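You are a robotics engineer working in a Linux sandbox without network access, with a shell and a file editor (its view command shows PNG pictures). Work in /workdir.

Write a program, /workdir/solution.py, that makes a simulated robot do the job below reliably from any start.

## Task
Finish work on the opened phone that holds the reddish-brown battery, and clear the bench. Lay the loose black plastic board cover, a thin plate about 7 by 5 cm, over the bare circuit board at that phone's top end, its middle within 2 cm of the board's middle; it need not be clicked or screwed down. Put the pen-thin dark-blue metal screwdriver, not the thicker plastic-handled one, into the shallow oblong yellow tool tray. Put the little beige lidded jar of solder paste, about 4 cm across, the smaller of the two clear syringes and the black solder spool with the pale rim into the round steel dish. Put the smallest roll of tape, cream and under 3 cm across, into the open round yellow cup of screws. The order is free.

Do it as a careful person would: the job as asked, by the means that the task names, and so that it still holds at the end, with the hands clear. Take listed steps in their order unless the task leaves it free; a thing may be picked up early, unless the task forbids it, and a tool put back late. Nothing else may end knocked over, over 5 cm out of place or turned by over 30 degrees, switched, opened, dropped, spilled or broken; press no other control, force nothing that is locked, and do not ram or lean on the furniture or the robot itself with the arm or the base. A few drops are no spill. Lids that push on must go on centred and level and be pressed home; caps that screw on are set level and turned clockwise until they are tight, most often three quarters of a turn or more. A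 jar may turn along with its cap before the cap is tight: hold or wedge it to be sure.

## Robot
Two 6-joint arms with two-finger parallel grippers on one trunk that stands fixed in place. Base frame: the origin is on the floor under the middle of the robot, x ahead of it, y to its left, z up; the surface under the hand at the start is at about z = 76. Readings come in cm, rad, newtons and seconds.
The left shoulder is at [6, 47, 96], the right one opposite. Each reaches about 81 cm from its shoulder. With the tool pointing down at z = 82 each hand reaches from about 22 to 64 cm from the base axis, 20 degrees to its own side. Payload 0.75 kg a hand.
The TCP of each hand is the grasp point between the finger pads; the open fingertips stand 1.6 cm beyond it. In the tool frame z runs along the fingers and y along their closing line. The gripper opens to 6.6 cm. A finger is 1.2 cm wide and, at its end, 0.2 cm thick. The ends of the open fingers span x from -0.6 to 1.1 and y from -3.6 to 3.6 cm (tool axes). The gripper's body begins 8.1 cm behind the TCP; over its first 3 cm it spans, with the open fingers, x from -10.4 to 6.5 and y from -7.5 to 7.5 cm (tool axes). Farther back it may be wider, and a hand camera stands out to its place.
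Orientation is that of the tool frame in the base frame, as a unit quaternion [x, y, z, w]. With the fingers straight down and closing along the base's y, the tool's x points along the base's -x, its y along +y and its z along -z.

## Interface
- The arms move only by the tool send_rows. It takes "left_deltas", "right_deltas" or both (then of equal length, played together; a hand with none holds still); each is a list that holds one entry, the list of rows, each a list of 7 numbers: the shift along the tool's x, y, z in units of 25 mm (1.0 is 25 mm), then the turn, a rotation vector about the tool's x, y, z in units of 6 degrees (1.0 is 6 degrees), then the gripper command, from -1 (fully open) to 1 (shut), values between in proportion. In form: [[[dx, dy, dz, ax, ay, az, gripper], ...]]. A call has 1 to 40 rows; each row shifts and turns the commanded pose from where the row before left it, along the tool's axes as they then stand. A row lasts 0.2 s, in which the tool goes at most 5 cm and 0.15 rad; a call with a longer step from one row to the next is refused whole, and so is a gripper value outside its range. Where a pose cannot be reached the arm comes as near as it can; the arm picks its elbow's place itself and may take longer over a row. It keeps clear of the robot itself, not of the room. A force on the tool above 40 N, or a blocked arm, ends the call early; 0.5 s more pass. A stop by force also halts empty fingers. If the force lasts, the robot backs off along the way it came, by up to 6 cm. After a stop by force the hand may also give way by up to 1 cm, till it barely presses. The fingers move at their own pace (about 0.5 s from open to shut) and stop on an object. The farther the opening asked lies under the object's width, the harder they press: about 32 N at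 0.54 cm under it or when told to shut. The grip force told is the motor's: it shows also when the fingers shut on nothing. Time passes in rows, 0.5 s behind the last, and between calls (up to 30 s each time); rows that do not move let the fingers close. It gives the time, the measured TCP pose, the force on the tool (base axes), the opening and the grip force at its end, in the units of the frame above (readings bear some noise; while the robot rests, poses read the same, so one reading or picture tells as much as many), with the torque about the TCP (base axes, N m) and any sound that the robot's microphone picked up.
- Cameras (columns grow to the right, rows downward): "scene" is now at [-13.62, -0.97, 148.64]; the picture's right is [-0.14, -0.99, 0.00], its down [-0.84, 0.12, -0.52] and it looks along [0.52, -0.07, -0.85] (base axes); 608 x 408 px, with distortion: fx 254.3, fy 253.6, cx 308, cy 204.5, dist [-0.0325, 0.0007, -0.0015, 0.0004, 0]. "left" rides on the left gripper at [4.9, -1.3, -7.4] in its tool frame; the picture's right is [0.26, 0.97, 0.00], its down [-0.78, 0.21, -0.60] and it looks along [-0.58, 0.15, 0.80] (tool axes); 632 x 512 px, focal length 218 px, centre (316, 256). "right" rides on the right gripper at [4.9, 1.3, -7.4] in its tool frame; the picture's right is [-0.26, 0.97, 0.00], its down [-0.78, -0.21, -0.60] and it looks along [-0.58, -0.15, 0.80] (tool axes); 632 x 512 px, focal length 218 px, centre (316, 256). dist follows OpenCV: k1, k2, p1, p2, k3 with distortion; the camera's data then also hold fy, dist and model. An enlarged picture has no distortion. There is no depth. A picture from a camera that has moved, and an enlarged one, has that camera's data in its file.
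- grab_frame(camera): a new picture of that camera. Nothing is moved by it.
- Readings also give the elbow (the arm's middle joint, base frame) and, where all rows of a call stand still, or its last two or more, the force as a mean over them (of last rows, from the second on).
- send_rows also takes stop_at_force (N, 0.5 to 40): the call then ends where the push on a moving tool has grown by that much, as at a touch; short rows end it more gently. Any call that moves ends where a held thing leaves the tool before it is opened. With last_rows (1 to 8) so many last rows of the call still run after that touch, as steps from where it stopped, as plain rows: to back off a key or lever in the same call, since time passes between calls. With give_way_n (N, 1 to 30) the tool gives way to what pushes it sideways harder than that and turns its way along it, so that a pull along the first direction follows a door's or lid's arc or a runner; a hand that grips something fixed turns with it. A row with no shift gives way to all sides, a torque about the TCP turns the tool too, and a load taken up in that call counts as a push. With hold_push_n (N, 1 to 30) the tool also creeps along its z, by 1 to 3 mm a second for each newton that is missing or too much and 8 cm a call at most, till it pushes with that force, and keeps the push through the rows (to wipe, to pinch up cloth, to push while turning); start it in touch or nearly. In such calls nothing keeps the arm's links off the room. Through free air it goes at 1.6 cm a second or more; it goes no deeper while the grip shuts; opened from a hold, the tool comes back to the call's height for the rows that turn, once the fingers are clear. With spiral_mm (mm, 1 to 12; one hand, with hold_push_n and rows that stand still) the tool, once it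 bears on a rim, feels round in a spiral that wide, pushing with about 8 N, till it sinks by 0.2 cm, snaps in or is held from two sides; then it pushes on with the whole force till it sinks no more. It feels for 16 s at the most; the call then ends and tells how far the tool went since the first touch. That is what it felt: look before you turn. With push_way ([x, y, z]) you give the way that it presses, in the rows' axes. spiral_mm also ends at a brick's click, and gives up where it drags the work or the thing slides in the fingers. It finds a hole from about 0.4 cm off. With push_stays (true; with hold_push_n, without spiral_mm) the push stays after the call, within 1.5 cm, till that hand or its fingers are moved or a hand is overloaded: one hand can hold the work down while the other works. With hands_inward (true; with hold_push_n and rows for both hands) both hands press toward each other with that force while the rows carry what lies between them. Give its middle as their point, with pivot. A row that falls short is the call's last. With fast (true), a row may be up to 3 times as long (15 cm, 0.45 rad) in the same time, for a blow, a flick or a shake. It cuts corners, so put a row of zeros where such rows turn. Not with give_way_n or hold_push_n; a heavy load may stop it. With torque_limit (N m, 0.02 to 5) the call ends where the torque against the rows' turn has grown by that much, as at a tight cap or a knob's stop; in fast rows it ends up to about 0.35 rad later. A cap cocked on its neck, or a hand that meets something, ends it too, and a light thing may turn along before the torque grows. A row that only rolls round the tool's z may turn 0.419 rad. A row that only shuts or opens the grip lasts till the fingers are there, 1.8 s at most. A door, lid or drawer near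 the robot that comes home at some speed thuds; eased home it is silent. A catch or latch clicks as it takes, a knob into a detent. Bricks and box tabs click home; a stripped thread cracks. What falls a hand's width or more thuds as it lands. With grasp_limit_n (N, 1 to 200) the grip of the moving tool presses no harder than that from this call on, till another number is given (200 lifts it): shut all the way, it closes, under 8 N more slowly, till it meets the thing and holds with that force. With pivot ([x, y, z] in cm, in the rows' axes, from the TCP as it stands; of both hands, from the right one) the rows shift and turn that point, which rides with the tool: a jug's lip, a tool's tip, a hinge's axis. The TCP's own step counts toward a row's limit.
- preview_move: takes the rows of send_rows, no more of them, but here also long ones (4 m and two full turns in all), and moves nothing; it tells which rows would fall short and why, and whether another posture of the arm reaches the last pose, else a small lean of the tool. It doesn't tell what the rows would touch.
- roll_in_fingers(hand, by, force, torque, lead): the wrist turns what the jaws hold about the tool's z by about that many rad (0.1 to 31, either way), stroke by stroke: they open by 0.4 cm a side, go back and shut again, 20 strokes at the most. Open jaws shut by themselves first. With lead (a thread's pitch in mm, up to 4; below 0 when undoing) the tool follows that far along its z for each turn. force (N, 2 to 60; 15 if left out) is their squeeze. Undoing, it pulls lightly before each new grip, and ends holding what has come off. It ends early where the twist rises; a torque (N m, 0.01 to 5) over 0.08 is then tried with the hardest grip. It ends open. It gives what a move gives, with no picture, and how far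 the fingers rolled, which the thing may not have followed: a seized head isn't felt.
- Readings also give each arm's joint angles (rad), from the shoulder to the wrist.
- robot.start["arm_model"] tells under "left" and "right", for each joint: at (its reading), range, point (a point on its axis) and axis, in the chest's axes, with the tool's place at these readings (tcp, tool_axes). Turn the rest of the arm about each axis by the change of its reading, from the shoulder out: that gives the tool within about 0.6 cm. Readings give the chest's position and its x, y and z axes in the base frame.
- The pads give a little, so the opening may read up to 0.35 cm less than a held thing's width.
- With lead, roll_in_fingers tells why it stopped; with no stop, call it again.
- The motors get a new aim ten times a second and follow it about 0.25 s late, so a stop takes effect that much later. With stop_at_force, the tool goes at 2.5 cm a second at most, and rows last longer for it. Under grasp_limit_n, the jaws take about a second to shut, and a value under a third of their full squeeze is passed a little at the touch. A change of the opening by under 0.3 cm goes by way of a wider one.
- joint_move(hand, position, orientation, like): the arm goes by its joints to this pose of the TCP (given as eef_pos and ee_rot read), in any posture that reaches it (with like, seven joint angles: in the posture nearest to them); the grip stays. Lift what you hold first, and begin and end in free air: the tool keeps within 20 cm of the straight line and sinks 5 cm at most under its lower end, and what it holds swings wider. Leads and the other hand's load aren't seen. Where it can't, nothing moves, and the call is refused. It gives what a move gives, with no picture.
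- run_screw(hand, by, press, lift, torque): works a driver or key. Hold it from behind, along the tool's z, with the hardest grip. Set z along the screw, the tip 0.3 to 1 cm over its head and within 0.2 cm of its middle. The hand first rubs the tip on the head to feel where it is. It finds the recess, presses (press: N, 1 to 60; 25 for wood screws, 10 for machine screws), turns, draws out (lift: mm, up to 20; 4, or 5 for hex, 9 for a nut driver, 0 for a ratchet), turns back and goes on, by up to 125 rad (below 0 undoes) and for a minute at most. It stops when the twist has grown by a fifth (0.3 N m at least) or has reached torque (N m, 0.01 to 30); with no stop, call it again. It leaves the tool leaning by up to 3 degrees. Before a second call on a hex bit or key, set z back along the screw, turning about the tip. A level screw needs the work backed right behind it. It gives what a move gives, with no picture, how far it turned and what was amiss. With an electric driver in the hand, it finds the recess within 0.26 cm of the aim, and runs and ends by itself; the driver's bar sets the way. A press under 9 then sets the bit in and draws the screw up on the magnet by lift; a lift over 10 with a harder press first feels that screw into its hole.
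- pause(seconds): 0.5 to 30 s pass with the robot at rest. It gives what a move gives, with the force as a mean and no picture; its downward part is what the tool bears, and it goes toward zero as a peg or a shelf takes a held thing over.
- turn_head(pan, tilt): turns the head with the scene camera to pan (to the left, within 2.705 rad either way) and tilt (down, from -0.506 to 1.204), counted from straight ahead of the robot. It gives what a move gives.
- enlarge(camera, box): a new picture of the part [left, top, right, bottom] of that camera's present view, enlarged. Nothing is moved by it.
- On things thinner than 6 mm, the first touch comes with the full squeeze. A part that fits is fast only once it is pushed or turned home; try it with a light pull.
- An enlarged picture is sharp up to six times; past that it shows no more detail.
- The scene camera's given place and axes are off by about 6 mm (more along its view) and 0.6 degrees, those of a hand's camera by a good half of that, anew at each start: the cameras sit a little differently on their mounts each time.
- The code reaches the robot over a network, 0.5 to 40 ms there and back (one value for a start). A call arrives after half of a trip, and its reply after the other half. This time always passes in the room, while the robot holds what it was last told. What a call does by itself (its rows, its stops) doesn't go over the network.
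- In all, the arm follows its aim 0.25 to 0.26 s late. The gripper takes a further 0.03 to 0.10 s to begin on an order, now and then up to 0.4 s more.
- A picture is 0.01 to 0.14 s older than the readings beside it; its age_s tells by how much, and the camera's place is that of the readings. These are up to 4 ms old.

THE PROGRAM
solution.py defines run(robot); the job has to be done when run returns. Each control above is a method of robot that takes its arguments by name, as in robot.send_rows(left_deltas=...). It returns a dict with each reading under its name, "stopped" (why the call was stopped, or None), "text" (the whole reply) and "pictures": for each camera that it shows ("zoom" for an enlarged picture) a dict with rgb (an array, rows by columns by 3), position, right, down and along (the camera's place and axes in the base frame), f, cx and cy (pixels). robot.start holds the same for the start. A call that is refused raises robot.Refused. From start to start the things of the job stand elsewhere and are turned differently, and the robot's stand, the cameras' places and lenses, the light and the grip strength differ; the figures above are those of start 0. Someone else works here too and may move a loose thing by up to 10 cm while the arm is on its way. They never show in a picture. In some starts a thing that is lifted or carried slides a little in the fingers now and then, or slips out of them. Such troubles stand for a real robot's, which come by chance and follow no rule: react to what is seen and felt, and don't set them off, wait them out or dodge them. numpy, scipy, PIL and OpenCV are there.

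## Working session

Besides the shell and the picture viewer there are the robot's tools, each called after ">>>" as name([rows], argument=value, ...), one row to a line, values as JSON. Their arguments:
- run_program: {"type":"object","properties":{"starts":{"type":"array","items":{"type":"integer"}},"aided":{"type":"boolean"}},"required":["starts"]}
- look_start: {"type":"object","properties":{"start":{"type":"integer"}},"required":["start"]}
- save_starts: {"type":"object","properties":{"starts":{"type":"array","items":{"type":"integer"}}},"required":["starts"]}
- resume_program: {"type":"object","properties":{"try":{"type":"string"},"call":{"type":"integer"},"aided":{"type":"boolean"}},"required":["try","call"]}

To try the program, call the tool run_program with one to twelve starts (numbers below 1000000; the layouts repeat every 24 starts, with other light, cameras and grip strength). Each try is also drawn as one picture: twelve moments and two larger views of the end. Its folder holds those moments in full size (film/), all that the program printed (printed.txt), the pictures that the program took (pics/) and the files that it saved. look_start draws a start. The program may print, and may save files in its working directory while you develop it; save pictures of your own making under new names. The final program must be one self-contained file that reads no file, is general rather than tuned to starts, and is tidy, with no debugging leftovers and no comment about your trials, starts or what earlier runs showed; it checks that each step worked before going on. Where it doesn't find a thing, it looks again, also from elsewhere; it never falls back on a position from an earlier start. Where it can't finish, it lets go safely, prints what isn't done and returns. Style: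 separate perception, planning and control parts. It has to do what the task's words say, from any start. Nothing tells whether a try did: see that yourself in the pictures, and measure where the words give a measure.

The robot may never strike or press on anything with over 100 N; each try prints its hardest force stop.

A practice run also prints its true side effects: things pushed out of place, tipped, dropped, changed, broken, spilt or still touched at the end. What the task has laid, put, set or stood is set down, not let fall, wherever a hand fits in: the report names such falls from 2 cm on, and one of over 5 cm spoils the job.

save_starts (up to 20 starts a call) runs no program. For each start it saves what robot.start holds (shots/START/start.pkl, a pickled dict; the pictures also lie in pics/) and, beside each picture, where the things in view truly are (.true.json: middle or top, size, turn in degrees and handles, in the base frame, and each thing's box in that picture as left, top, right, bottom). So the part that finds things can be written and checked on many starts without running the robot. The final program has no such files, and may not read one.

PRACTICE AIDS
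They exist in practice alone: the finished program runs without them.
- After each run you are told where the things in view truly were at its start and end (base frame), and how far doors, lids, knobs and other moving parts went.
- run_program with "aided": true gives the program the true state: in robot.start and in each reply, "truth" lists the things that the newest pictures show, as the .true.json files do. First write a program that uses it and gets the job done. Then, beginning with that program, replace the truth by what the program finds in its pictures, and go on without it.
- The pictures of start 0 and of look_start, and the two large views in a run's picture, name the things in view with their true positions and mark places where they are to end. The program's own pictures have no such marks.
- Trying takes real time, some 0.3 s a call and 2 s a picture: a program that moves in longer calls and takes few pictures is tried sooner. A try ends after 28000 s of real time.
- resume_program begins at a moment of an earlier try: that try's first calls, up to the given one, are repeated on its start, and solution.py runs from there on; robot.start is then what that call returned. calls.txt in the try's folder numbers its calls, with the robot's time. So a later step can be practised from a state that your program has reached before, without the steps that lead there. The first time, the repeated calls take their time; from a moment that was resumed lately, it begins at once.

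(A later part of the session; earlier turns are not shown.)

```bash
cd /workdir; cat src/a_head.py src/b_views.py src/c_edges.py src/d_kinds.py
```

```text
"""Finish the opened phone and clear the repair bench with a two-armed robot.

The file has four parts:
  perception  head-camera stereo, finding things, fixing the hand's true pose by its camera
  planning    arm kinematics, clearance, choice of hand, grasp, place and way
  control     friction-compensated arm moves, guarded descents and the grippers
  job         the six pick-and-place steps, each checked and repeated where it failed

Lengths are in cm, angles in rad, poses are 4 x 4 matrices in the base frame.
"""
from contextlib import suppress
from copy import copy
from dataclasses import dataclass, replace
from functools import cached_property
from itertools import filterfalse, product

import cv2
import numpy as np
from scipy import ndimage
from scipy.optimize import least_squares
from scipy.spatial import KDTree
from scipy.spatial.transform import Rotation

BENCH_Z = 76.0
BENCH_MIDDLE, BENCH_HALF = (43.5, 0.0), (22.5, 32.0)   # the part that the hands can reach
UP = np.array([0.0, 0.0, 1.0])
HANDS = ("left", "right")
DOWN = np.diag([-1.0, 1.0, -1.0])   # the fingers point down and close along y


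class Trouble(Exception):
    """A step did not work out; it may be tried again."""


class Lost(Trouble):
    """No view shows a thing."""


class Blocked(Trouble):
    """The room, as it was seen, leaves an arm no way."""


# ======================================================================================
# Geometry
# ======================================================================================

def turn(vector):
    """Rotation matrix of a rotation vector."""
    return cv2.Rodrigues(np.asarray(vector, float))[0]


def turns(axis, angles):
    return Rotation.from_rotvec(np.multiply.outer(angles, axis)).as_matrix()


def turn_vector(rotation):
    return Rotation.from_matrix(rotation).as_rotvec()


def pose_of(position, rotation=None):
    """The pose, or the stack of poses, with that position and rotation."""
    rotation = np.eye(3) if rotation is None else rotation
    pose = np.zeros(np.broadcast_shapes(np.shape(position)[:-1], rotation.shape[:-2]) + (4, 4))
    pose[..., :3, :3], pose[..., :3, 3], pose[..., 3, 3] = rotation, position, 1
    return pose


def inverse(pose):
    rotation = pose[:3, :3].T
    return pose_of(-rotation @ pose[:3, 3], rotation)


def carry(pose, points):
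    """Points of a frame, given in the frame that its pose is given in."""
    return np.asarray(points, float) @ pose[:3, :3].T + pose[:3, 3]


def carry_all(poses, points):
    """The points under each of a stack of poses."""
    return points @ poses[:, :3, :3].transpose(0, 2, 1) + poses[:, None, :3, 3]


def shifted(pose, shift):
    return pose_of(pose[..., :3, 3] + shift, pose[..., :3, :3])


def pose_gap(start, end):
    """Distance and angle between two poses."""
    return (np.linalg.norm(end[:3, 3] - start[:3, 3]),
            np.linalg.norm(turn_vector(start[:3, :3].T @ end[:3, :3])))


def nearest_of(poses, pose):
    return np.argmin(np.linalg.norm(poses[:, :3, 3] - pose[:3, 3], axis=1))


def between(start, end, part):
    twist = turn_vector(start[:3, :3].T @ end[:3, :3])
    return pose_of(start[:3, 3] + part * (end[:3, 3] - start[:3, 3]),
                   start[:3, :3] @ turn(part * twist))


def line_of(start, end, stride=1.0):
    """Poses on the straight way from start to end; 1 cm counts as much as 0.04 rad."""
    distance, angle = pose_gap(start, end)
    count = int(max(distance, angle / 0.04) / stride) + 1
    return np.array([between(start, end, part) for part in np.linspace(0, 1, count + 1)])


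def lines_through(*poses, stride=1.0):
    lines = [line_of(start, end, stride)[1:] for start, end in zip(poses[:-1], poses[1:])]
    return np.concatenate([[poses[0]], *lines])


def unit(vectors):
    return vectors / np.linalg.norm(vectors, axis=-1, keepdims=True)


def heading(angle):
    return np.array([np.cos(angle), np.sin(angle), 0.0])


def wrapped(angle, period=2 * np.pi):
    return (angle + period / 2) % period - period / 2


# ======================================================================================
# Perception: pictures, top views and stereo
# ======================================================================================

class Grid:
    """A level raster. Its rows run along the heading `angle`, its columns to the left."""

    def __init__(self, centre, half_size, step, angle=0.0):
        self.step = step
        self.shape = tuple(2 * int(round(half / step)) + 1 for half in half_size)
        axes = step * np.column_stack([heading(angle + np.pi / 2)[:2], heading(angle)[:2]])
        middle = (np.array(self.shape[::-1]) - 1) / 2
        self.matrix = np.eye(3)
        self.matrix[:2, :2] = axes
        self.matrix[:2, 2] = np.asarray(centre[:2]) - axes @ middle

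    def points(self, cells, z=BENCH_Z):
        """Base-frame points of (column, row) cells."""
        flat = np.asarray(cells, float) @ self.matrix[:2, :2].T + self.matrix[:2, 2]
        return np.concatenate([flat, np.broadcast_to(z, flat.shape[:-1])[..., None]], -1)

    def cells(self, points):
        back = np.linalg.inv(self.matrix)
        return np.asarray(points)[..., :2] @ back[:2, :2].T + back[:2, 2]

    def all_points(self, z=BENCH_Z):
        return self.points(np.moveaxis(np.indices(self.shape)[::-1], 0, -1), z)

    def sample(self, layer, points):
        """The layer's values in the cells nearest to the points."""
        cells = np.rint(self.cells(points)).astype(int)
        return layer[np.clip(cells[..., 1], 0, self.shape[0] - 1),
                     np.clip(cells[..., 0], 0, self.shape[1] - 1)]


@dataclass(frozen=True, eq=False)
class View:
    """A picture with its pinhole camera; `free` marks the pixels that show the room."""
    rgb: np.ndarray
    lens: np.ndarray
    pose: np.ndarray
    free: np.ndarray

    @classmethod
    def of(cls, picture):
        lens = np.array([[picture["f"], 0, picture["cx"] - 0.5],
                         [0, picture["f"], picture["cy"] - 0.5], [0, 0, 1]])
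        axes = np.column_stack([picture[name] for name in ("right", "down", "along")])
        pose = pose_of(picture["position"], Rotation.from_matrix(axes).as_matrix())
        rgb = np.ascontiguousarray(picture["rgb"], np.uint8)
        return cls(rgb, lens, pose, np.full(rgb.shape[:2], 255, np.uint8))

    @classmethod
    def mosaic(cls, tiles):
        """One view out of enlargements that were taken from the same place."""
        focal = min(tile.lens[0, 0] for tile in tiles)
        lens = np.diag([focal, focal, 1.0])
        corners = np.vstack([
            np.array([[0, 0, 1], [*tile.free.shape[::-1], 1]]) @ (lens @ np.linalg.inv(tile.lens)).T
            for tile in tiles])[:, :2]
        lens[:2, 2] = -corners.min(0)
        size = tuple(np.ptp(corners, axis=0).astype(int))
        rgb, free = np.zeros((size[1], size[0], 3), np.uint8), np.zeros(size[::-1], np.uint8)
        for tile in tiles:
            warp = (lens @ tile.pose[:3, :3].T @ tiles[0].pose[:3, :3] @ np.linalg.inv(tile.lens))
            inside = cv2.warpPerspective(tile.free, warp, size)
            inside = cv2.erode(inside, np.ones((5, 5), np.uint8)) == 255
            rgb[inside] = cv2.warpPerspective(tile.rgb, warp, size, flags=cv2.INTER_CUBIC)[inside]
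            free[inside] = 255
        return cls(rgb, lens, tiles[0].pose, free)

    @property
    def position(self):
        return self.pose[:3, 3]

    def at(self, pose):
        return replace(self, pose=pose)

    def nudged(self, step):
        return self.at(self.pose @ pose_of(step[:3], turn(step[3:])))

    def project(self, points):
        local = carry(inverse(self.pose), points) @ self.lens.T
        return local[..., :2] / np.maximum(local[..., 2:], 1e-3)

    def shows(self, points):
        columns, rows = np.rint(self.project(points)).astype(int).T
        height, width = self.free.shape
        inside = (columns >= 0) & (columns < width) & (rows >= 0) & (rows < height)
        return inside & (self.free[rows * inside, columns * inside] > 0)

    def without(self, points):
        """The view with the body masked that the points span."""
        free = self.free.copy()
        cv2.fillConvexPoly(free, cv2.convexHull(np.rint(self.project(points)).astype(np.int32)), 0)
        return replace(self, free=free)

    def rays(self, pixels):
        local = (np.asarray(pixels, float) - self.lens[:2, 2]) / self.lens[0, 0]
        return np.concatenate([local, np.ones_like(local[..., :1])], -1) @ self.pose[:3, :3].T

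    def hit(self, pixels, z=BENCH_Z):
        """Where the pixels' rays meet the level z."""
        rays = self.rays(pixels)
        return self.position + rays * ((z - self.position[2]) / rays[..., 2])[..., None]

    def slide(self, points, z):
        """The points, moved along their lines of sight to the level z."""
        rays = np.asarray(points) - self.position
        return self.position + rays * ((z - self.position[2]) / rays[..., 2])[..., None]

    def top_view(self, grid, z=BENCH_Z):
        """The picture laid on the level z, and the cells that it covers."""
        lift = np.vstack([grid.matrix[:2], [0, 0, z]]) - np.outer(self.position, [0, 0, 1])
        warp = self.lens @ self.pose[:3, :3].T @ lift
        rows, columns = grid.shape
        middle = grid.points([columns / 2, rows / 2], z)
        scale = grid.step * self.lens[0, 0] / np.linalg.norm(middle - self.position)
        rgb = cv2.GaussianBlur(self.rgb, (0, 0), 0.35 * scale) if scale > 1.5 else self.rgb
        flags = cv2.INTER_LINEAR | cv2.WARP_INVERSE_MAP
        seen = cv2.warpPerspective(self.free, warp, (columns, rows), flags=flags) == 255
        seen &= warp[2, 0] * np.arange(columns) + warp[2, 1] * np.arange(rows)[:, None] > -warp[2, 2]
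        return cv2.warpPerspective(rgb, warp, (columns, rows), flags=flags), seen


def texture(rgb, fine=0.7, coarse=4.0):
    """The picture's detail, freed of its light and shade and evened in contrast."""
    grey = np.log(cv2.cvtColor(rgb, cv2.COLOR_RGB2GRAY).astype(np.float32) + 12)
    detail = cv2.GaussianBlur(grey, (0, 0), fine) - cv2.GaussianBlur(grey, (0, 0), coarse)
    return detail / np.sqrt(cv2.GaussianBlur(detail * detail, (0, 0), coarse) + 0.02 ** 2)


def peak_of(scores):
    """(column, row) of the highest score, to a fraction of a cell; None on the border."""
    column, row = cv2.minMaxLoc(scores)[3]
    if not (0 < row < scores.shape[0] - 1 and 0 < column < scores.shape[1] - 1):
        return None
    near = scores[row - 1:row + 2, column - 1:column + 2].astype(float)
    slope = np.array([near[1, 2] - near[1, 0], near[2, 1] - near[0, 1]]) / 2
    mixed = (near[2, 2] + near[0, 0] - near[0, 2] - near[2, 0]) / 4
    bend = np.array([[near[1, 0] + near[1, 2] - 2 * near[1, 1], mixed],
                     [mixed, near[0, 1] + near[2, 1] - 2 * near[1, 1]]])
    if np.linalg.eigvalsh(bend)[1] > -1e-6:
        return None
    return np.array([column, row]) - np.clip(np.linalg.solve(bend, slope), -1, 1)


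def match_patches(first, second, grid, half, reach, stride, least=0.55):
    """Bench-level points where two views show the same patch of texture."""
    (one, seen_one), (other, seen_other) = first.top_view(grid), second.top_view(grid)
    one, other = texture(one), texture(other)
    window = np.ones((2 * half + 1, 2 * half + 1), np.uint8)
    usable = cv2.erode((seen_one & seen_other).astype(np.uint8), window)
    usable &= cv2.cornerMinEigenVal(one, 2 * half + 1) > 0.004
    edge = half + reach
    pairs = []
    for row in range(edge, grid.shape[0] - edge, stride):
        for column in range(edge, grid.shape[1] - edge, stride):
            if not usable[row, column]:
                continue
            scores = cv2.matchTemplate(
                other[row - edge:row + edge + 1, column - edge:column + edge + 1],
                one[row - half:row + half + 1, column - half:column + half + 1],
                cv2.TM_CCOEFF_NORMED)
            peak = peak_of(scores) if scores.max() > least else None
            if peak is not None:
                pairs.append([(column, row), peak + (column - reach, row - reach)])
    points = grid.points(np.reshape(pairs, (-1, 2, 2)))
    return points[:, 0], points[:, 1]


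def robust_fit(misfit, spread, scales, start=None, below=1.0):
    """Parameters near zero (within `spread`) that make most rows of misfit() small.

    Rows larger than the scale count ever less; negative entries may be `below` times as large.
    """
    guess = np.zeros(len(spread)) if start is None else start.copy()
    for scale in scales:
        for _ in range(3):
            errors = misfit(guess)
            slopes = np.stack([(misfit(guess + step) - errors).ravel()
                               for step in np.diag(spread) * 1e-3], 1) * 1e3
            size = np.sum(np.where(errors < 0, errors / below, errors) ** 2, 1) / scale ** 2
            weights = np.repeat((1 + size) ** -2 / scale ** 2, errors.shape[1])
            normal = slopes.T @ (slopes * weights[:, None]) + np.eye(len(spread))
            pull = slopes.T @ (weights * errors.ravel()) + guess / spread
            guess = guess - spread * np.linalg.solve(normal, pull)
    return guess


def pair_misfit(left, right, pixels_left, pixels_right):
    """How far matched rays miss each other on the bench: across and along the baseline."""
    gap = right.hit(pixels_right) - left.hit(pixels_left)
    along = unit(left.position - right.position)
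    return gap @ np.column_stack([np.cross(UP, along), along])


def calibrate_head(pairs):
    """The head camera's error on its mount, as a step along its own axes.

    Each pair of views is from one tilt and two pans, and there are two tilts. A pair's rays must
    meet, and for the bare bench they must meet at its level; much lies above that, nothing below.
    """
    spread, error = np.array([0.5, 0.5, 0.9, 0.007, 0.007, 0.007]), np.zeros(6)
    for step, reach, stride, scales in ((0.16, 14, 12, (0.5, 0.2, 0.1, 0.05)),
                                        (0.07, 5, 16, (0.05, 0.03, 0.02, 0.02))):
        grid, matches = Grid(BENCH_MIDDLE, BENCH_HALF, step), []
        for pair in pairs:
            left, right = (view.nudged(error) for view in pair)
            here, there = match_patches(left, right, grid, 9, reach, stride)
            matches.append((left.project(here), right.project(there)))
        if sum(len(pixels) for pixels, _ in matches) < 200:
            raise Trouble("the head camera's views of the bench do not match")

        def misfit(trial):
            return np.concatenate([pair_misfit(left.nudged(trial), right.nudged(trial), *pixels)
                                   for (left, right), pixels in zip(pairs, matches)])

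        error = robust_fit(misfit, spread, scales, error, below=np.array([1.0, 3.0]))
    return error


def disparities(left, right, least, count):
    """By how many columns each pixel lies further left in the right picture; NaN if unsure.

    Each picture is given as its pixels and the mask of those that show something.
    """
    margin = count + max(least, 0)
    pictures = [np.pad(np.clip(128 + 45 * texture(rgb, 0.6, 6.0), 0, 255).astype(np.uint8),
                       ((0, 0), (margin, 8))) for rgb, _ in (left, right)]
    matcher = cv2.StereoSGBM_create(
        minDisparity=least, numDisparities=count, blockSize=5, P1=400, P2=3200, disp12MaxDiff=1,
        preFilterCap=63, uniquenessRatio=12, speckleWindowSize=120, speckleRange=1)
    shift = (matcher.compute(*pictures)[:, margin:-8] / 16).astype(np.float32)
    seen_left, seen_right = (cv2.erode(seen.astype(np.uint8), np.ones((17, 17), np.uint8))
                             for _, seen in (left, right))
    sure = (shift >= least) & (seen_left > 0)
    one, other = texture(left[0]), texture(right[0])
    rows, columns = np.indices(shift.shape, np.float32)

    def mean(layer):
        return cv2.GaussianBlur(layer, (0, 0), 2.5)

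    slope = cv2.Sobel(one, cv2.CV_32F, 1, 0, scale=1 / 8)
    for _ in range(2):
        moved = cv2.remap(other, columns - shift, rows, cv2.INTER_CUBIC)
        aim = shift * slope * slope + (moved - one) * slope
        better = mean(aim * sure) / (mean(slope * slope * sure) + 1e-6)
        shift = np.where(np.abs(better - shift) < 0.7, better, shift)
    moved = cv2.remap(other, columns - shift, rows, cv2.INTER_CUBIC)
    sure &= cv2.remap(seen_right, columns - shift, rows, cv2.INTER_NEAREST) > 0
    sure &= mean(one * moved) > 0.7 * np.sqrt(mean(one * one) * mean(moved * moved))
    sure &= mean(slope * slope) > 0.004
    return np.where(sure, shift, np.nan)


def bench_heights(left, right, grid, highest=22.0):
    """Height over the bench of what each cell of the left top view shows; NaN if unsure.

    The grid's columns must run along the line from the right camera to the left one.
    """
    base, above = np.linalg.norm(left.position - right.position), left.position[2] - BENCH_Z
    count = 16 * int(np.ceil((base * highest / (above - highest) / grid.step + 4) / 16))
    mirrored = [[np.ascontiguousarray(layer[:, ::-1]) for layer in view.top_view(grid)]
                for view in (left, right)]
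    shift = disparities(*mirrored, -3, count)[:, ::-1] * grid.step
    return above * shift / (base + shift)


def room_points(left, right, focal=560.0, nearest=35.0, farthest=140.0):
    """The points of the room that two views agree on."""
    base = np.linalg.norm(right.position - left.position)
    across = unit(right.position - left.position)
    down = unit(np.cross(left.pose[:3, 2] + right.pose[:3, 2], across))
    axes = np.column_stack([across, down, np.cross(across, down)])
    size = int(1.7 * focal), int(1.5 * focal)
    lens = np.array([[focal, 0, size[0] / 2], [0, focal, size[1] / 2], [0, 0, 1]])
    pictures = []
    for view in (left, right):
        warp = lens @ axes.T @ view.pose[:3, :3] @ np.linalg.inv(view.lens)
        pictures.append((cv2.warpPerspective(view.rgb, warp, size),
                         cv2.warpPerspective(view.free, warp, size) == 255))
    least = int(focal * base / farthest)
    shift = disparities(*pictures, least, 16 * int((focal * base / nearest - least) / 16 + 1))
    rows, columns = np.nonzero(np.isfinite(shift))
    rays = np.column_stack([columns, rows, np.ones(len(rows))]) @ (axes @ np.linalg.inv(lens)).T
    return left.position + rays * (focal * base / shift[rows, columns])[:, None]


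def without_strays(points, cell, least):
    """The points that have at least so many others in the cells round them."""
    cells = np.floor((points - points.min(0)) / cell).astype(int)
    counts = np.zeros(cells.max(0) + 1, np.float32)
    np.add.at(counts, tuple(cells.T), 1)
    near = 27 * ndimage.uniform_filter(counts, 3, mode="constant")
    return points[(near[tuple(cells.T)] >= least) & (counts[tuple(cells.T)] >= least / 10)]


# ======================================================================================
# Perception: colours and edges
# ======================================================================================

# The darker third of the bench's wood, in the light that all colours below are given for.
WOOD = np.array([72.0, 54.0, 37.0])


def darker_third(top_view):
    rgb, seen = top_view
    return np.maximum(np.percentile(rgb[seen], 30, axis=0), 1)


def shade_and_hue(rgb):
    red, green, blue = np.moveaxis(np.log(np.asarray(rgb, np.float32) + 10), -1, 0)
    return np.stack([(red + green + blue) / 3, red - green, blue - green], -1)


@dataclass(frozen=True)
class Colour:
    """A colour, with how far its brightness and its hue may stray (as log ratios)."""
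    rgb: tuple
    shade_spread: float
    hue_spread: float

    def likeness(self, shades, gain):
        """How well (0 to 1) pixels fit, in a camera whose channels have that gain and clip."""
        off = shades - shade_and_hue(np.minimum(gain * self.rgb, 255))
        off /= np.float32([self.shade_spread, self.hue_spread, self.hue_spread])
        return 1 / (1 + np.sum(off * off, -1) ** 2)


class Edges:
    """Scores lines in space by the colour steps that a view shows across them."""

    def __init__(self, view, blur=0.9):
        self.view = view
        smooth = cv2.GaussianBlur(np.sqrt(view.rgb.astype(np.float32) + 4), (0, 0), blur)
        free = (view.free > 0)[..., None]
        self.steps = [cv2.Sobel(smooth, cv2.CV_32F, *order, scale=blur / 8) * free
                      for order in ((1, 0), (0, 1))]

    def strength(self, pieces):
        """Edge strength (0 to 1) of short pieces, given as (trials, count, 2 ends, 3)."""
        ends = self.view.project(pieces).astype(np.float32)
        middle, along = ends.mean(-2), ends[..., 1, :] - ends[..., 0, :]
        along /= np.linalg.norm(along, axis=-1, keepdims=True) + 1e-9
        right, down = (cv2.remap(step, middle, None, cv2.INTER_LINEAR) for step in self.steps)
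        across = np.linalg.norm(right * along[..., 1:] - down * along[..., :1], axis=-1)
        lengthwise = np.linalg.norm(right * along[..., :1] + down * along[..., 1:], axis=-1)
        clean = np.maximum(across - lengthwise, 0)
        return clean / (clean + 0.5)


def pieces_of(corners, spacing=0.25):
    """A line through the corners, cut into short pieces."""
    cut = []
    for start, end in zip(corners[:-1], corners[1:]):
        count = int(np.ceil(np.linalg.norm(np.subtract(end, start)) / spacing))
        points = np.linspace(start, end, count + 1)
        cut.append(np.stack([points[:-1], points[1:]], 1))
    return np.concatenate(cut)


def climb(score, reach, step, rounds=4):
    """The parameters within `reach` of zero with the best score: a raster, then finer ones."""
    best, reach, step = np.zeros(len(reach)), np.array(reach, float), np.array(step, float)
    for _ in range(rounds):
        axes = [np.arange(-count, count + 1) * by for count, by in zip(np.rint(reach / step), step)]
        trials = best + np.stack(np.meshgrid(*axes, indexing="ij"), -1).reshape(-1, len(best))
        parts = np.array_split(trials, len(trials) // 500 + 1)
        scores = np.concatenate([score(part) for part in parts])
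        best = trials[np.argmax(scores)]
        reach, step = np.minimum(reach, step / 2), step / 2
    return best, scores.max()


# ======================================================================================
# Perception: what the things look like
# ======================================================================================

CHARCOAL = Colour((64, 57, 53), 0.45, 0.11)
BLACK = Colour((32, 26, 22), 0.75, 0.35)
DARK = Colour((52, 48, 44), 0.65, 0.25)
GREY = Colour((165, 148, 138), 0.45, 0.12)
STEEL = Colour((165, 152, 140), 0.55, 0.13)
CREAM = Colour((225, 200, 172), 0.42, 0.16)
WHITE = Colour((245, 230, 205), 0.35, 0.16)
BEIGE = Colour((180, 150, 115), 0.35, 0.15)
GREEN = Colour((130, 150, 118), 0.45, 0.16)
RED_BROWN = Colour((172, 106, 70), 0.3, 0.16)
DARK_BLUE = Colour((24, 46, 112), 0.5, 0.4)
YELLOW = Colour((178, 120, 45), 0.4, 0.22)
OLIVE = Colour((146, 108, 42), 0.4, 0.22)


def ring(inner, outer):
    return lambda x, y: (np.hypot(x, y) >= inner) & (np.hypot(x, y) <= outer)


def strip(back, front, right, left):
    return lambda x, y: (x >= back) & (x <= front) & (y >= right) & (y <= left)


def bars(back, front, inner, outer):
    """The area from `back` to `front` along x that lies `inner` to `outer` off the x axis."""
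    return lambda x, y: (x >= back) & (x <= front) & (np.abs(y) >= inner) & (np.abs(y) <= outer)


def border(half_length, half_width, breadth):
    return lambda x, y: np.abs(np.maximum(np.abs(x) - half_length, np.abs(y) - half_width)
                               + breadth / 2) <= breadth / 2


def circle(radius, z):
    angles = np.linspace(0, 2 * np.pi, int(24 + 8 * radius))
    return pieces_of([radius * heading(angle) + z * UP for angle in angles], 1.0)


def oblong(back, front, half_width, z, corner=0.3):
    return pieces_of([(x, y, z) for x, y in [
        (back + corner, half_width), (front - corner, half_width), (front, half_width - corner),
        (front, corner - half_width), (front - corner, -half_width), (back + corner, -half_width),
        (back, corner - half_width), (back, half_width - corner), (back + corner, half_width)]], 0.4)


def profile(*corners):
    """Both flanks of a rod, from (x, radius) corners."""
    flank = pieces_of([(x, radius, 0) for x, radius in corners], 0.2)
    return np.concatenate([flank, flank * [1, -1, 1]])


@dataclass(frozen=True, eq=False)
class Kind:
    """A kind of thing in its own frame: x along it, z up from its underside or a rod's axis."""
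    name: str
    face: float              # height of the face that shows from above
    paint: tuple             # (area, colour, weight); under 0 where the face lacks the colour
    lines: tuple             # the edges that show
    period: float = 0.0      # the least turn that leaves it the same; 0 if it is round
    radius: float = 0.0      # of a rod that lies on its side; 0 for all else
    least: float = 0.2       # the lowest score of a true sighting
    least_edges: float = 0.3   # the same for its edges alone, in a hand's view

    @cached_property
    def outline(self):
        return np.concatenate(self.lines)

    @cached_property
    def reach(self):
        return np.linalg.norm(self.outline[..., :2], axis=-1).max()

    @cached_property
    def bounds(self):
        return self.outline.min((0, 1)), self.outline.max((0, 1))

    @cached_property
    def underside(self):
        """The points on which it may rest; those of a rod lie on its axis."""
        return self.outline[:, 0] * [1, not self.radius, 0]


COVER = Kind(
    "board cover", 0.2, least=0.36, least_edges=0.33, period=np.pi,
    paint=((strip(-3.3, 3.3, -2.0, 2.0), CHARCOAL, 1), (strip(-3.3, 3.3, 2.0, 2.35), CHARCOAL, 1),
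           (strip(-3.3, 3.3, -2.35, -2.0), CHARCOAL, 1), (border(4.1, 3.1, 0.4), CHARCOAL, -0.5)),
    lines=(oblong(-3.45, 3.45, 2.47, 0.2),))
SCREWDRIVER = Kind(
    "screwdriver", 0.0, least=0.42, least_edges=0.48, period=2 * np.pi, radius=0.5,
    paint=((bars(0.9, 4.6, 0, 0.3), DARK_BLUE, 1), (bars(-2.2, 0.3, 0, 0.25), DARK_BLUE, 1),
           (bars(-2.5, 5.0, 0.8, 1.2), DARK_BLUE, -1), (bars(5.0, 5.8, 0, 0.4), DARK_BLUE, -0.5),
           (bars(-3.8, -2.8, 0, 0.4), DARK_BLUE, -0.5), (bars(-1.1, -0.8, 0, 0.4), DARK_BLUE, -0.2)),
    lines=(profile((5.3, 0), (5.0, 0.48), (3.0, 0.48), (0.9, 0.38), (0.4, 0.45), (-1.4, 0.47),
                   (-2.0, 0.25), (-2.5, 0.2), (-2.5, 0)), profile((4.82, 0), (4.8, 0.4))))
SYRINGE = Kind(
    "small syringe", 0.0, least=0.47, least_edges=0.48, period=2 * np.pi, radius=0.5,
    paint=((bars(-2.0, 0.3, 0.2, 0.4), GREY, 1), (bars(0.9, 2.3, 0, 0.35), GREY, 1),
           (bars(-1.6, 2.3, 0.7, 1.0), GREY, -1), (bars(-2.3, -1.9, 0.5, 0.75), GREY, 0.5),
           (bars(-3.3, -2.6, 0.6, 1.0), GREY, -0.5), (bars(-1.8, 0.3, 0, 0.1), WHITE, 0.5)),
    lines=(profile((3.3, 0.1), (2.8, 0.12), (2.4, 0.48), (-1.85, 0.48), (-1.9, 0.82), (-2.25, 0.82),
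                   (-2.3, 0.15), (-2.6, 0.15), (-2.65, 0.42), (-2.95, 0.35), (-3.05, 0)),))
TAPE = Kind(
    "small tape roll", 1.1, least=0.5, least_edges=0.5,
    paint=((ring(1.1, 1.32), CREAM, 1), (ring(0, 0.95), CREAM, -1), (ring(1.6, 1.9), CREAM, -0.3)),
    lines=(circle(1.33, 1.1), circle(1.08, 1.1)))
SPOOL = Kind(
    "solder spool", 2.3, least=0.4, least_edges=0.45,
    paint=((ring(1.52, 1.9), CREAM, 1), (ring(0, 1.35), BLACK, 1)),
    lines=(circle(1.95, 2.3), circle(1.48, 2.3)))
JAR = Kind(
    "solder paste jar", 2.9, least=0.3, least_edges=0.42,
    paint=((ring(0, 1.05), WHITE, 1), (ring(1.13, 1.27), GREEN, 0.5), (ring(1.37, 1.58), BEIGE, 1),
           (ring(1.9, 2.3), WHITE, -0.3)),
    lines=(circle(1.62, 2.85), circle(1.3, 2.9), circle(1.13, 2.9)))
PHONE = Kind(
    "opened phone", 0.7, least=0.3, least_edges=0.3, period=2 * np.pi,
    paint=((bars(-5.4, -3.7, 0, 2.9), RED_BROWN, 1), (bars(1.3, 2.3, 0, 2.9), RED_BROWN, 1),
           (bars(-2.9, 0.4, 0, 2.2), WHITE, 0.5), (bars(3.0, 7.6, 0, 3.2), DARK, 1),
           (bars(-7.7, -6.0, 0, 3.2), DARK, 1)),
    lines=(oblong(-8.15, 8.15, 3.75, 0.75, 0.6), oblong(-5.65, 2.45, 3.15, 0.7, 0.1)))
TRAY = Kind(
    "tool tray", 1.4, least=0.3, least_edges=0.43, period=np.pi,
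    paint=((border(5.1, 4.1, 0.45), YELLOW, 1), (border(6.2, 5.2, 0.5), YELLOW, -0.5)),
    lines=(oblong(-5.1, 5.1, 4.13, 1.4, 0.45), oblong(-4.78, 4.78, 3.78, 1.4)))
DISH = Kind(
    "steel dish", 3.5, least=0.28, least_edges=0.33,
    paint=((ring(0, 4.8), STEEL, 1), (ring(4.0, 4.8), STEEL, 1), (ring(5.3, 6.0), STEEL, -1)),
    lines=(circle(5.0, 3.5),))
CUP = Kind(
    "screw cup", 1.7, least=0.12, least_edges=0.24,
    paint=((ring(0, 3.1), OLIVE, 1), (ring(2.4, 3.1), OLIVE, 1), (ring(3.6, 4.2), OLIVE, -1)),
    lines=(circle(3.25, 3.4), circle(2.95, 0.0)))

DESTINATIONS = (PHONE, TRAY, DISH, CUP)
FLOORS = {DISH: 0.15, CUP: 0.5}   # how high the floors of the deep vessels lie
```

```bash
cd /workdir; cat src/e_find.py src/f_hand.py src/g_model.py
```

```text
# ======================================================================================
# Perception: finding things
# ======================================================================================

@dataclass(frozen=True, eq=False)
class Thing:
    """A thing where it was seen."""
    kind: Kind
    position: np.ndarray
    yaw: float = 0.0
    pitch: float = 0.0
    roll: float = 0.0
    score: float = 0.0

    @classmethod
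    def at(cls, kind, pose):
        along = pose[:3, 0]
        pitch = np.arcsin(along[2]) if kind.radius else 0.0
        return cls(kind, pose[:3, 3], np.arctan2(along[1], along[0]), pitch)

    @cached_property
    def pose(self):
        angles = self.yaw, -self.pitch, self.roll
        return pose_of(self.position, Rotation.from_euler("ZYX", angles).as_matrix())

    @property
    def middle(self):
        """The middle of the face that shows from above."""
        return carry(self.pose, self.kind.face * UP)

    @property
    def level(self):
        """The z of its lowest point."""
        return carry(self.pose, self.kind.underside)[:, 2].min() - self.kind.radius

    def is_near(self, other, within):
        return self.kind is other.kind and np.linalg.norm(self.position - other.position) < within

    def outside(self, points):
        """How far points lie outside the thing, seen from above; under 0 within it."""
        local = ((points - self.position) @ turn(self.yaw * UP))[..., :2]
        if not self.kind.period:
            return np.linalg.norm(local, axis=-1) - self.kind.reach
        low, high = self.kind.bounds
        return np.maximum(low[:2] - local, local - high[:2]).max(-1)

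    def poses(self, changes):
        """Its pose after each change: a shift of its face, and more yaw, pitch and roll."""
        angles = (changes[:, 3:] + [self.yaw, self.pitch, self.roll]) * [1, -1, 1]
        rotations = Rotation.from_euler("ZYX", angles).as_matrix()
        return pose_of(self.middle + changes[:, :3] - self.kind.face * rotations[..., 2], rotations)

    def changed(self, change):
        return Thing(self.kind, self.poses(change[None])[0, :3, 3],
                     *(change[3:] + [self.yaw, self.pitch, self.roll]))

    def outlines(self, changes, eye):
        """Its edges, as they show from the eye, after each of the changes."""
        poses = self.poses(changes)
        if self.kind.radius:   # a rod shows its flanks from whichever side it is seen
            poses[:, :3, 1] = unit(np.cross(eye - poses[:, :3, 3], poses[:, :3, 0]))
        return carry_all(poses, self.kind.outline.reshape(-1, 3)).reshape(len(poses), -1, 2, 3)

    def laid(self, level, eye):
        """The thing, moved along the eye's line of sight till it rests on the level."""
        sight = self.middle - eye
        return replace(self, position=self.position + sight * (level - self.level) / sight[2])

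    def fitted(self, views, eye, shift=(0, 0), slide=0.0, tilt=0.0):
        """The thing, set on its edges in the views, which are given by their Edges.

        It may shift along and across itself, slide up or down the eye's line of sight, and tilt,
        each by up to the given amount.
        """
        kind, sight = self.kind, (self.middle - eye) / (self.middle - eye)[2]
        along, across = heading(self.yaw), heading(self.yaw + np.pi / 2)
        freedoms = np.eye(6)
        freedoms[:3, :3] = along, across, sight
        freedoms[4, 3] = sight @ across   # so that pitching doesn't turn it in the eye's view
        twist = min(0.1, max(shift) / 3) * bool(kind.period)
        angle = 0.25 / kind.reach
        lean = max(1.3 * angle, 0.08)

        def score(trials):
            changes = trials @ freedoms
            tilts = np.hypot(self.pitch + changes[:, 4], self.roll + changes[:, 5])
            return np.mean([edges.strength(self.outlines(changes, edges.view.position)).mean(-1)
                            for edges in views], 0) - 0.1 * tilts

        best, _ = climb(score, [*shift, slide, twist, tilt, tilt * (not kind.radius)],
                        [0.14, 0.14, 0.2, angle, lean, lean])
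        return self.changed(best @ freedoms)

    def support(self, views):
        """How well (0 to 1) the views show each part of its outline that isn't masked."""
        strengths, shown = 0, True
        for edges in views:
            pieces = self.outlines(np.zeros((1, 6)), edges.view.position)
            strengths = strengths + edges.strength(pieces)[0] / len(views)
            shown = shown & edges.view.shows(pieces[0].mean(1))
        if shown.mean() < 0.25:
            return 0.0
        parts = [part.mean() for part in np.array_split(strengths[shown], 10)]
        return np.exp(np.mean(np.log(np.add(parts, 0.02))))


class Finder:
    """Finds things by colour and edges in the first of its views; the others tell the height."""

    def __init__(self, views, gain, centre, half_size):
        self.views, self.view, self.gain = views, views[0].view, gain
        self.centre, self.half_size = centre, half_size

    def find(self, kind, survey, judges):
        """The sightings of that kind of thing, scored by the judging views; the best one first."""
        first, eye = self.views[:1], self.view.position
        reach = 0.3 + 0.12 * min(kind.reach, 5.0)
        level = [(rough.fitted(first, eye, (reach, reach)), rough.score)
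                 for rough in self.by_colour(kind)]
        level.sort(key=lambda pair: -pair[0].support(first) * pair[1])
        sightings = []
        for thing, likeness in level[:3]:
            if kind is COVER:
                thing = self.rested(self.on_points(thing, survey.points), survey)
            elif kind not in DESTINATIONS:
                thing = self.rested(self.on_edges(thing), survey)
            sightings.append(replace(thing, score=thing.support(judges) * likeness))
        return sorted(sightings, key=lambda thing: -thing.score)

    def on_points(self, thing, points):
        """A flat thing in the plane of the stereo points that show within its outline."""
        points = points[thing.outside(self.view.slide(points, thing.middle[2])) < -0.4]
        if len(points) < 100:
            return thing
        eye, middle = self.view.position, self.view.slide(thing.middle, np.median(points[:, 2]))
        local = (points - middle) @ turn(thing.yaw * UP)
        slopes = robust_fit(lambda slopes: local @ np.append(slopes, -1)[:, None],
                            np.full(2, 0.3), (1.0, 0.3))
        tilt = np.arctan(slopes) * (np.linalg.norm(slopes) > 0.1)
        thing = thing.changed(np.array([*(middle - thing.middle), 0, *tilt]))
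        return thing.fitted(self.views[:1], eye, (0.56, 0.56))

    def on_edges(self, thing):
        """The thing at the height that the other views give it; tilted if that fits far better."""
        first, eye = self.views[:1], self.view.position
        tilted = thing.fitted(first, eye, (0.7, 0.14) if thing.kind.radius else (0.3, 0.3), tilt=0.56)
        if tilted.support(first) > 1.05 * thing.support(first):
            thing = tilted
        return thing.laid(BENCH_Z + 1.5, eye).fitted(self.views[1:], eye, slide=2.0)

    def rested(self, thing, survey):
        """The thing on the floor under it, unless it clearly lies higher; then rather too low."""
        eye, floor = self.view.position, survey.floor_under(thing.position)
        thing = thing.laid(floor if thing.level < floor + 0.5 else thing.level - 0.15, eye)
        return thing.fitted(self.views[:1], eye, (0.14, 0.14))

    def by_colour(self, kind):
        """The few places and turns at which the first view has the kind's colours."""
        grid = Grid(self.centre, self.half_size, 0.07 + 0.015 * kind.reach)
        height = BENCH_Z + kind.radius + kind.face
        rgb, seen = self.view.top_view(grid, height)
        shades = shade_and_hue(rgb)
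        likeness = {colour: np.where(seen, colour.likeness(shades, self.gain), np.float32(0.4))
                    for _, colour, _ in kind.paint}
        offsets = Grid((0, 0), [kind.reach + 1.2] * 2, grid.step).all_points(0.0)
        best, yaws = np.full(grid.shape, -np.inf, np.float32), np.zeros(grid.shape)
        for yaw in np.arange(0, kind.period or 0.1, np.radians(10)):
            x, y = offsets @ heading(yaw), offsets @ heading(yaw + np.pi / 2)
            fit = 0
            for area, colour, weight in kind.paint:
                inside = area(x, y).astype(np.float32)
                part = cv2.filter2D(likeness[colour], -1, inside / inside.sum(),
                                    borderType=cv2.BORDER_CONSTANT)
                fit = fit + abs(weight) * np.log(0.03 + (part if weight > 0 else 1 - part))
            yaws[fit > best] = yaw
            best = np.maximum(best, fit)
        best = np.exp(best / sum(abs(weight) for _, _, weight in kind.paint))
        peaks = best == cv2.dilate(best, np.ones((2 * int(1.0 / grid.step) + 1,) * 2, np.uint8))
        rows, columns = np.nonzero(peaks & (best > max(0.4, 0.7 * best.max())))
        order = np.argsort(-best[rows, columns])[:5]
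        return [Thing(kind, grid.points((column, row), height - kind.face), yaws[row, column],
                      score=best[row, column]) for row, column in zip(rows[order], columns[order])]


class Survey:
    """What two calibrated views of the head camera tell of the bench."""

    def __init__(self, left, right, first=None):
        self.view, self.first = left, first or self
        base = left.position - right.position
        self.grid = Grid(BENCH_MIDDLE, BENCH_HALF, 0.06, np.arctan2(-base[0], base[1]))
        self.heights = bench_heights(left, right, self.grid)
        heights, spots = self.heights[::2, ::2], self.grid.all_points()[::2, ::2]
        known = heights > -0.6
        self.points = without_strays(
            left.slide(spots[known], BENCH_Z + np.maximum(heights[known], 0)), 0.3, 14)
        self.gain = darker_third(left.top_view(Grid(BENCH_MIDDLE, (20, 28), 0.2))) / WOOD
        self.finder = Finder([Edges(left), Edges(right)], self.gain, BENCH_MIDDLE, BENCH_HALF)
        self.candidates, self.things = {}, {}

    def seen_height(self, points):
        """Height over the bench of what hides these points of it from the head."""
        return self.grid.sample(self.heights, points)

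    def sightings(self, kind):
        """All that looks somewhat like that kind of thing, the best one first."""
        if kind not in self.candidates:
            sightings = self.finder.find(kind, self, self.finder.views)
            self.candidates[kind] = list(filterfalse(self.is_lookalike, sightings))
        return self.candidates[kind]

    def find(self, kind):
        """The thing where it was surely seen, or None."""
        if kind not in self.things:
            sure = (thing for thing in self.sightings(kind) if thing.score >= kind.least)
            self.things[kind] = next(sure, None)
        return self.things[kind]

    def is_lookalike(self, thing):
        """Whether it lay there already when the first survey showed the true thing elsewhere."""
        true = None if self.first is self else self.first.find(thing.kind)
        if true is None or true.is_near(thing, 1.0):
            return False
        grid = Grid(thing.position, [thing.kind.reach + 1] * 2, 0.1)
        inside = thing.outside(grid.all_points()) < 0.2
        z = thing.position[2] + thing.kind.face
        now, then = (texture(survey.view.top_view(grid, z)[0], 1.5, 8.0)[inside]
                     for survey in (self, self.first))
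        return np.corrcoef(now, then)[0, 1] > 0.8

    def vessels(self):
        """The bare vessels, in whose walls and floors stereo can't be trusted."""
        return [vessel for vessel in map(self.find, FLOORS) if vessel is not None]

    def floor_of(self, vessel):
        """The z of a vessel's floor, or of what covered it when it was first seen."""
        if vessel.kind in FLOORS:
            return vessel.level + FLOORS[vessel.kind]
        if self.first is not self and self.first.find(vessel.kind):
            return self.first.floor_of(self.first.find(vessel.kind))
        heights = self.points[vessel.outside(self.points) < -1.0, 2]
        return np.percentile(np.append(heights, vessel.level), 75)

    def floor_under(self, point):
        for vessel in filter(None, map(self.find, DESTINATIONS)):
            if vessel.outside(point) < -1.0:
                return self.floor_of(vessel)
        return BENCH_Z

    def points_without(self, things):
        """The stereo points above the bench whose lines of sight pass clear of the things."""
        points = self.points[self.points[:, 2] > BENCH_Z + 0.4]
        for thing in things:
            top = carry(thing.pose, thing.kind.outline)[..., 2].max() + thing.kind.radius
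            for z in np.linspace(thing.level, top, 4):
                points = points[thing.outside(self.view.slide(points, z)) > 0.5]
        return without_strays(points, 0.3, 24)


# ======================================================================================
# Perception: the hand cameras
# ======================================================================================

# What a hand camera sees of the finger on the tool's +y side when the fingers are shut:
# up its outer edge to the tip, along the tip, and back down its inner edge.
FINGER_OUTLINE = np.array([[1.23, 1.46, -0.78], [0.93, -0.03, 1.40],
                           [-0.13, 0.02, 1.58], [-1.15, 0.29, -1.31]])


def finger_outlines(gap):
    one = FINGER_OUTLINE + [0, gap / 2, 0]
    return one, one * [1, -1, 1]


def calibrate_hand_camera(views, gaps):
    """The camera's true pose in the tool frame, from where it shows the fingers at these gaps.

    The views come with the camera's given pose in the tool frame.
    """
    edges = [Edges(view) for view in views]
    outlines = [np.concatenate([pieces_of(one, 0.08) for one in finger_outlines(gap)])
                for gap in gaps]

    def fit(shifts):
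        return sum(seen.strength(outline + shifts[:, None, None]).mean(-1)
                   for seen, outline in zip(edges, outlines))

    shift, _ = climb(fit, reach=[1.1, 1.1, 1.5], step=[0.09, 0.09, 0.125])
    return shifted(views[0].pose, -shift)


def without_fingers(view, gap):
    """A hand view, given in the tool frame, with the fingers and the gripper's rail masked."""
    free = view.free.copy()
    for outline in finger_outlines(gap):
        outer, apex, kink, inner = view.project(outline)
        corners = np.array([apex + 12 * (outer - apex), apex, kink, kink + 12 * (inner - kink)])
        cv2.fillPoly(free, [np.rint(corners).astype(np.int32)], 0)
    free[int(0.85 * len(free)):] = 0
    return replace(view, free=cv2.erode(free, np.ones((7, 7), np.uint8)))


def register(view, survey, sure):
    """The hand view at its camera's true pose in the survey's frame; None if it won't match.

    `sure` tells that the pose which the view comes with is already good to some millimetres.
    """
    above = view.position[2] - BENCH_Z
    half = np.clip(above, 10, 20)
    middle = view.position + 0.7 * half * view.pose[:3, 2]
    fine = max(0.055, above / 260)
    passes = [(1.5 * fine, 9, 14, (6, 3, 1.5)), (fine, 4, 11, (1.5, 0.8, 0.5))]
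    if not sure:
        passes.insert(0, (2.5 * fine, 24, 12, (30, 15, 8, 4, 2)))
    spread = np.array([1.0, 1.0, 1.0, 0.06, 0.06, 0.06])
    for step, reach, stride, scales in passes:
        grid = Grid(middle, (half + reach * step,) * 2, step)
        here, there = match_patches(survey.view, view, grid, 10, reach, stride, 0.5)
        heights = survey.seen_height(here)
        keep = heights < 2.5
        if keep.sum() < 20:
            return None
        bare = heights[keep] < 0.2
        points = survey.view.slide(here[keep], BENCH_Z + np.where(bare, 0, heights[keep]))
        pixels, trust = view.project(there[keep]), np.where(bare, 1, 0.4)[:, None]

        def misfit(error):
            return trust * (view.nudged(error).project(points) - pixels)

        error = robust_fit(misfit, spread, scales)
        agreeing = np.sum(np.linalg.norm(misfit(error), axis=1) < 0.8)
        view = view.nudged(error)
    register.info = (int(keep.sum()), int(bare.sum()), int(agreeing))
    return view if agreeing >= max(20, 0.3 * keep.sum()) else None


class Glance:
    """What a hand view at its true pose tells."""

    def __init__(self, view):
        self.view, self.edges = view, Edges(view)

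    def confirm(self, thing):
        """The thing set on its edges, if it still shows near that place; else None."""
        seen = thing.fitted([self.edges], self.view.position, (0.56, 0.56))
        seen = replace(seen, score=seen.support([self.edges]))
        return seen if seen.score >= thing.kind.least_edges else None

    def sightings(self, kind, survey):
        """All that looks somewhat like that kind of thing; the survey's views tell its height."""
        centre = self.view.position + 8 * self.view.pose[:3, 2]
        grid = Grid(centre, (14, 14), 0.2)
        (own, seen), (surveyed, covered) = self.view.top_view(grid), survey.view.top_view(grid)
        both = seen & covered
        gain = survey.gain * darker_third((own, both)) / darker_third((surveyed, both))
        finder = Finder([self.edges, *survey.finder.views], gain, centre, (18, 18))
        return list(filterfalse(survey.is_lookalike, finder.find(kind, survey, [self.edges])))


# ======================================================================================
# Planning: the arms and the space round them
# ======================================================================================

FINGER_TIP = 1.55       # how far the finger tips stand beyond the TCP
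PAD_MIDDLE = 0.35       # the tool x of the middle of the pads
WIDEST_GAP = 6.6
# Balls (x, y, z, radius) in the tool frame that cover the hand behind its fingers.
HAND_BALLS = np.array(
    [[0, y, -9.7, 2.0] for y in (-6, -3, 0, 3, 6)] + [[4.9, y, -8.0, 2.0] for y in (-1.3, 1.3)]
    + [[-4, 0, -11, 3.0], [-8, 1.2, -11, 2.9], [-8, -1.2, -11, 2.9], [3, 0, -11.5, 3.0],
       [0, 0, -15, 3.8], [0, 0, -20, 3.8]])
# The robot's own base plate: its front edge and its top.
PLATE_FRONT, PLATE_TOP = 18.5, 83.5


def finger_points(gap):
    """Points on the skin of both fingers, in the tool frame."""
    back = np.array([0, 0.4, 0.8, 1.3, 1.8, 2.4, 3.0, 3.7, 4.4, 5.2])
    sides, faces = (-0.15 - 0.4 * back, 0.95 + 0.25 * back), (0 * back, 0.2 + 0.33 * back)
    lines = [(x, y) for x in sides for y in faces] + [(np.mean(sides, 0), faces[1])]
    one = np.concatenate([np.column_stack([x, gap / 2 + y, FINGER_TIP - back]) for x, y in lines])
    return np.concatenate([one, one * [1, -1, 1]])


def finger_tips(gap):
    points = finger_points(gap)
    return points[points[:, 2] == FINGER_TIP]


def angle_about(axis, start, end):
    """The turn about the axis that brings `start` over `end`."""
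    start, end = (np.cross(axis, vector) for vector in (start, end))
    return np.arctan2(np.cross(start, end) @ axis, np.sum(start * end, -1))


def rotated(rotations, vectors):
    return np.einsum("...ij,...j->...i", rotations, vectors)


class ArmModel:
    """Kinematics of an arm with a shoulder, an elbow and a ball wrist, for stacks of poses."""

    def __init__(self, model, chest):
        limits = np.array(model["range"])
        self.real = limits[:, 1] > limits[:, 0]
        self.limits, self.at = limits[self.real], np.array(model["at"])[self.real]
        self.axes = unit(np.array(model["axis"])[self.real] @ chest[:3, :3].T)
        _, self.shoulder, elbow, _, wrist, _ = carry(chest, np.array(model["point"])[self.real])
        self.upper, self.fore = elbow - self.shoulder, wrist - elbow
        self.tool = Rotation.from_matrix(chest[:3, :3] @ np.transpose(model["tool_axes"])).as_matrix()
        self.hand = self.tool.T @ (carry(chest, model["tcp"]) - wrist)
        self.lengths = np.linalg.norm([self.upper, self.fore], axis=1)

    def corrected(self, error):
        """The model with its joints' zeros off by error[:6] and its shoulder by error[6:]."""
        model = copy(self)
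        model.at, model.shoulder = self.at - error[:6], self.shoulder + error[6:]
        return model

    def fitted(self, joints, poses):
        """The model, corrected so that it gives the tool's true poses at these joint readings."""
        trust = 1 / np.minimum(0.03 * np.arange(len(poses), 0, -1), 0.15)[:, None]
        spread = np.repeat([0.04, 0.5], [6, 3])

        def misfit(error):
            fits = self.corrected(error * spread).forward(joints)[0]
            twists = turn_vector(fits[:, :3, :3] @ poses[:, :3, :3].transpose(0, 2, 1))
            gaps = np.hstack([fits[:, :3, 3] - poses[:, :3, 3], 15 * twists])
            return np.concatenate([(trust * gaps).ravel(), error])

        return self.corrected(spread * least_squares(misfit, np.zeros(9)).x)

    def forward(self, joints):
        """Tool poses, elbows and wrists."""
        rotation, places = np.eye(3), [self.shoulder]
        for axis, angles, link in zip(self.axes, (joints - self.at).T,
                                      (None, self.upper, self.fore, None, None, None)):
            rotation = rotation @ turns(axis, angles)
            if link is not None:
                places.append(places[-1] + rotation @ link)
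        rotation = rotation @ self.tool
        return pose_of(places[2] + rotation @ self.hand, rotation), places[1], places[2]

    def inverse(self, poses):
        """Joint angles, with the elbow and the wrist bent as at the start, and the reach to spare."""
        axes, rotations = self.axes, poses[..., :3, :3]
        wrists = poses[..., :3, 3] - rotations @ self.hand - self.shoulder
        spans = np.linalg.norm(wrists, axis=-1)
        cosines = (spans ** 2 - np.sum(self.lengths ** 2)) / (2 * np.prod(self.lengths))
        bent = angle_about(axes[2], self.upper, self.fore)
        swing = angle_about(axes[0], self.upper + self.fore, wrists)
        elbow = np.sign(bent) * np.arccos(np.clip(cosines, -1, 1)) - bent
        lift = angle_about(axes[1], self.upper + turns(axes[2], elbow) @ self.fore,
                           rotated(turns(axes[0], -swing), wrists))
        rest = (turns(axes[2], -elbow) @ turns(axes[1], -lift) @ turns(axes[0], -swing)
                @ rotations @ self.tool.T)
        bent, aims = angle_about(axes[4], axes[3], axes[5]), rest @ axes[5]
        bend = np.sign(bent) * np.arccos(np.clip(aims @ axes[3], -1, 1)) - bent
        twist = angle_about(axes[3], turns(axes[4], bend) @ axes[5], aims)
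        roll = angle_about(axes[5], axes[4], turns(axes[4], -bend) @ turns(axes[3], -twist) @ rest @ axes[4])
        joints = wrapped(self.at + np.stack([swing, lift, elbow, twist, bend, roll], -1))
        return joints, self.lengths.sum() - spans

    def play(self, joints):
        """How far the joints are from their stops and from a straight wrist."""
        stops = np.minimum(joints - self.limits[:, 0], self.limits[:, 1] - joints)
        return np.minimum(np.delete(stops, 2, -1).min(-1), np.abs(joints[..., 4]) - 0.25)

    def balls(self, joints):
        """Centres and radii of balls that cover the arm, whose elbow sits in a wide, cranked fork."""
        _, elbows, wrists = self.forward(joints)
        upper, fore = elbows - self.shoulder, wrists - elbows
        across = unit(np.cross(upper, fore))
        crank = 5.9 * unit(np.cross(upper, across)) - 1.2 * unit(upper)
        balls = [(self.shoulder + part * (upper + crank), 2.5) for part in (0.6, 0.73, 0.86)]
        balls += [(elbows + part * crank + side * across, 2.3)
                  for part in (0.1, 0.55, 1.0) for side in (-4.4, 0, 4.4)]
        balls += [(elbows + index / 8 * fore, radius)
                  for index, radius in enumerate((4.3, 3.2, 2.5, 2.5, 2.5, 2.8, 3.3, 3.3))]
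        centres, radii = zip(*balls)
        return np.stack(centres, 1), np.array(radii)


class Space:
    """Distances to obstacles within a box: to points that hang, and to those that stand on its floor."""

    def __init__(self, low, high, step, standing, hanging=np.zeros((0, 3))):
        self.low, self.step = np.asarray(low, float), step
        shape = np.ceil((high - self.low) / step).astype(int) + 1

        def filled(points):
            cells = np.rint((points - self.low) / step).astype(int)
            cells[:, 2] = np.minimum(cells[:, 2], shape[2] - 1)
            volume = np.zeros(shape, bool)
            volume[tuple(cells[np.all((cells >= 0) & (cells < shape), 1)].T)] = True
            return volume

        taken = np.logical_or.accumulate(filled(standing)[..., ::-1], 2)[..., ::-1] | filled(hanging)
        self.distances = (ndimage.distance_transform_edt(~taken, step).astype(np.float32)
                          if taken.any() else np.full(shape, 99, np.float32))

    def distance(self, points):
        cells = np.moveaxis((points - self.low) / self.step, -1, 0)
        return ndimage.map_coordinates(self.distances, cells, order=1, mode="nearest")

    def clearance(self, poses, points):
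        """How near the points come to an obstacle under each of the poses."""
        parts = np.array_split(poses, len(poses) // 2000 + 1)
        return np.concatenate([self.distance(carry_all(part, points)).min(1) for part in parts])


def room_space(room, clutter):
    """The space of the room's points, the bench with its clutter and the robot's base plate."""
    floor = Grid((38, 0), (38, 62), 0.8).all_points().reshape(-1, 3)
    floor[floor[:, 0] < PLATE_FRONT, 2] = PLATE_TOP
    room = room[(room[:, 0] > PLATE_FRONT + 2) & (room[:, 2] > BENCH_Z + 6)]
    high = room[room[:, 2] > BENCH_Z + 24][::3]
    hanging = np.concatenate([high + drop * UP for drop in range(-4, 5)])
    standing = np.concatenate([floor, clutter, room[room[:, 2] <= BENCH_Z + 24]])
    return Space((0, -62, BENCH_Z), (76, 62, BENCH_Z + 64), 1.0, standing, hanging)


def near_space(centre, level, points):
    """The fine space round a place, of all that stands above its level."""
    return Space((*(centre[:2] - 9), level), (*(centre[:2] + 9), level + 7), 0.15,
                 points[points[:, 2] > level + 0.3])
```

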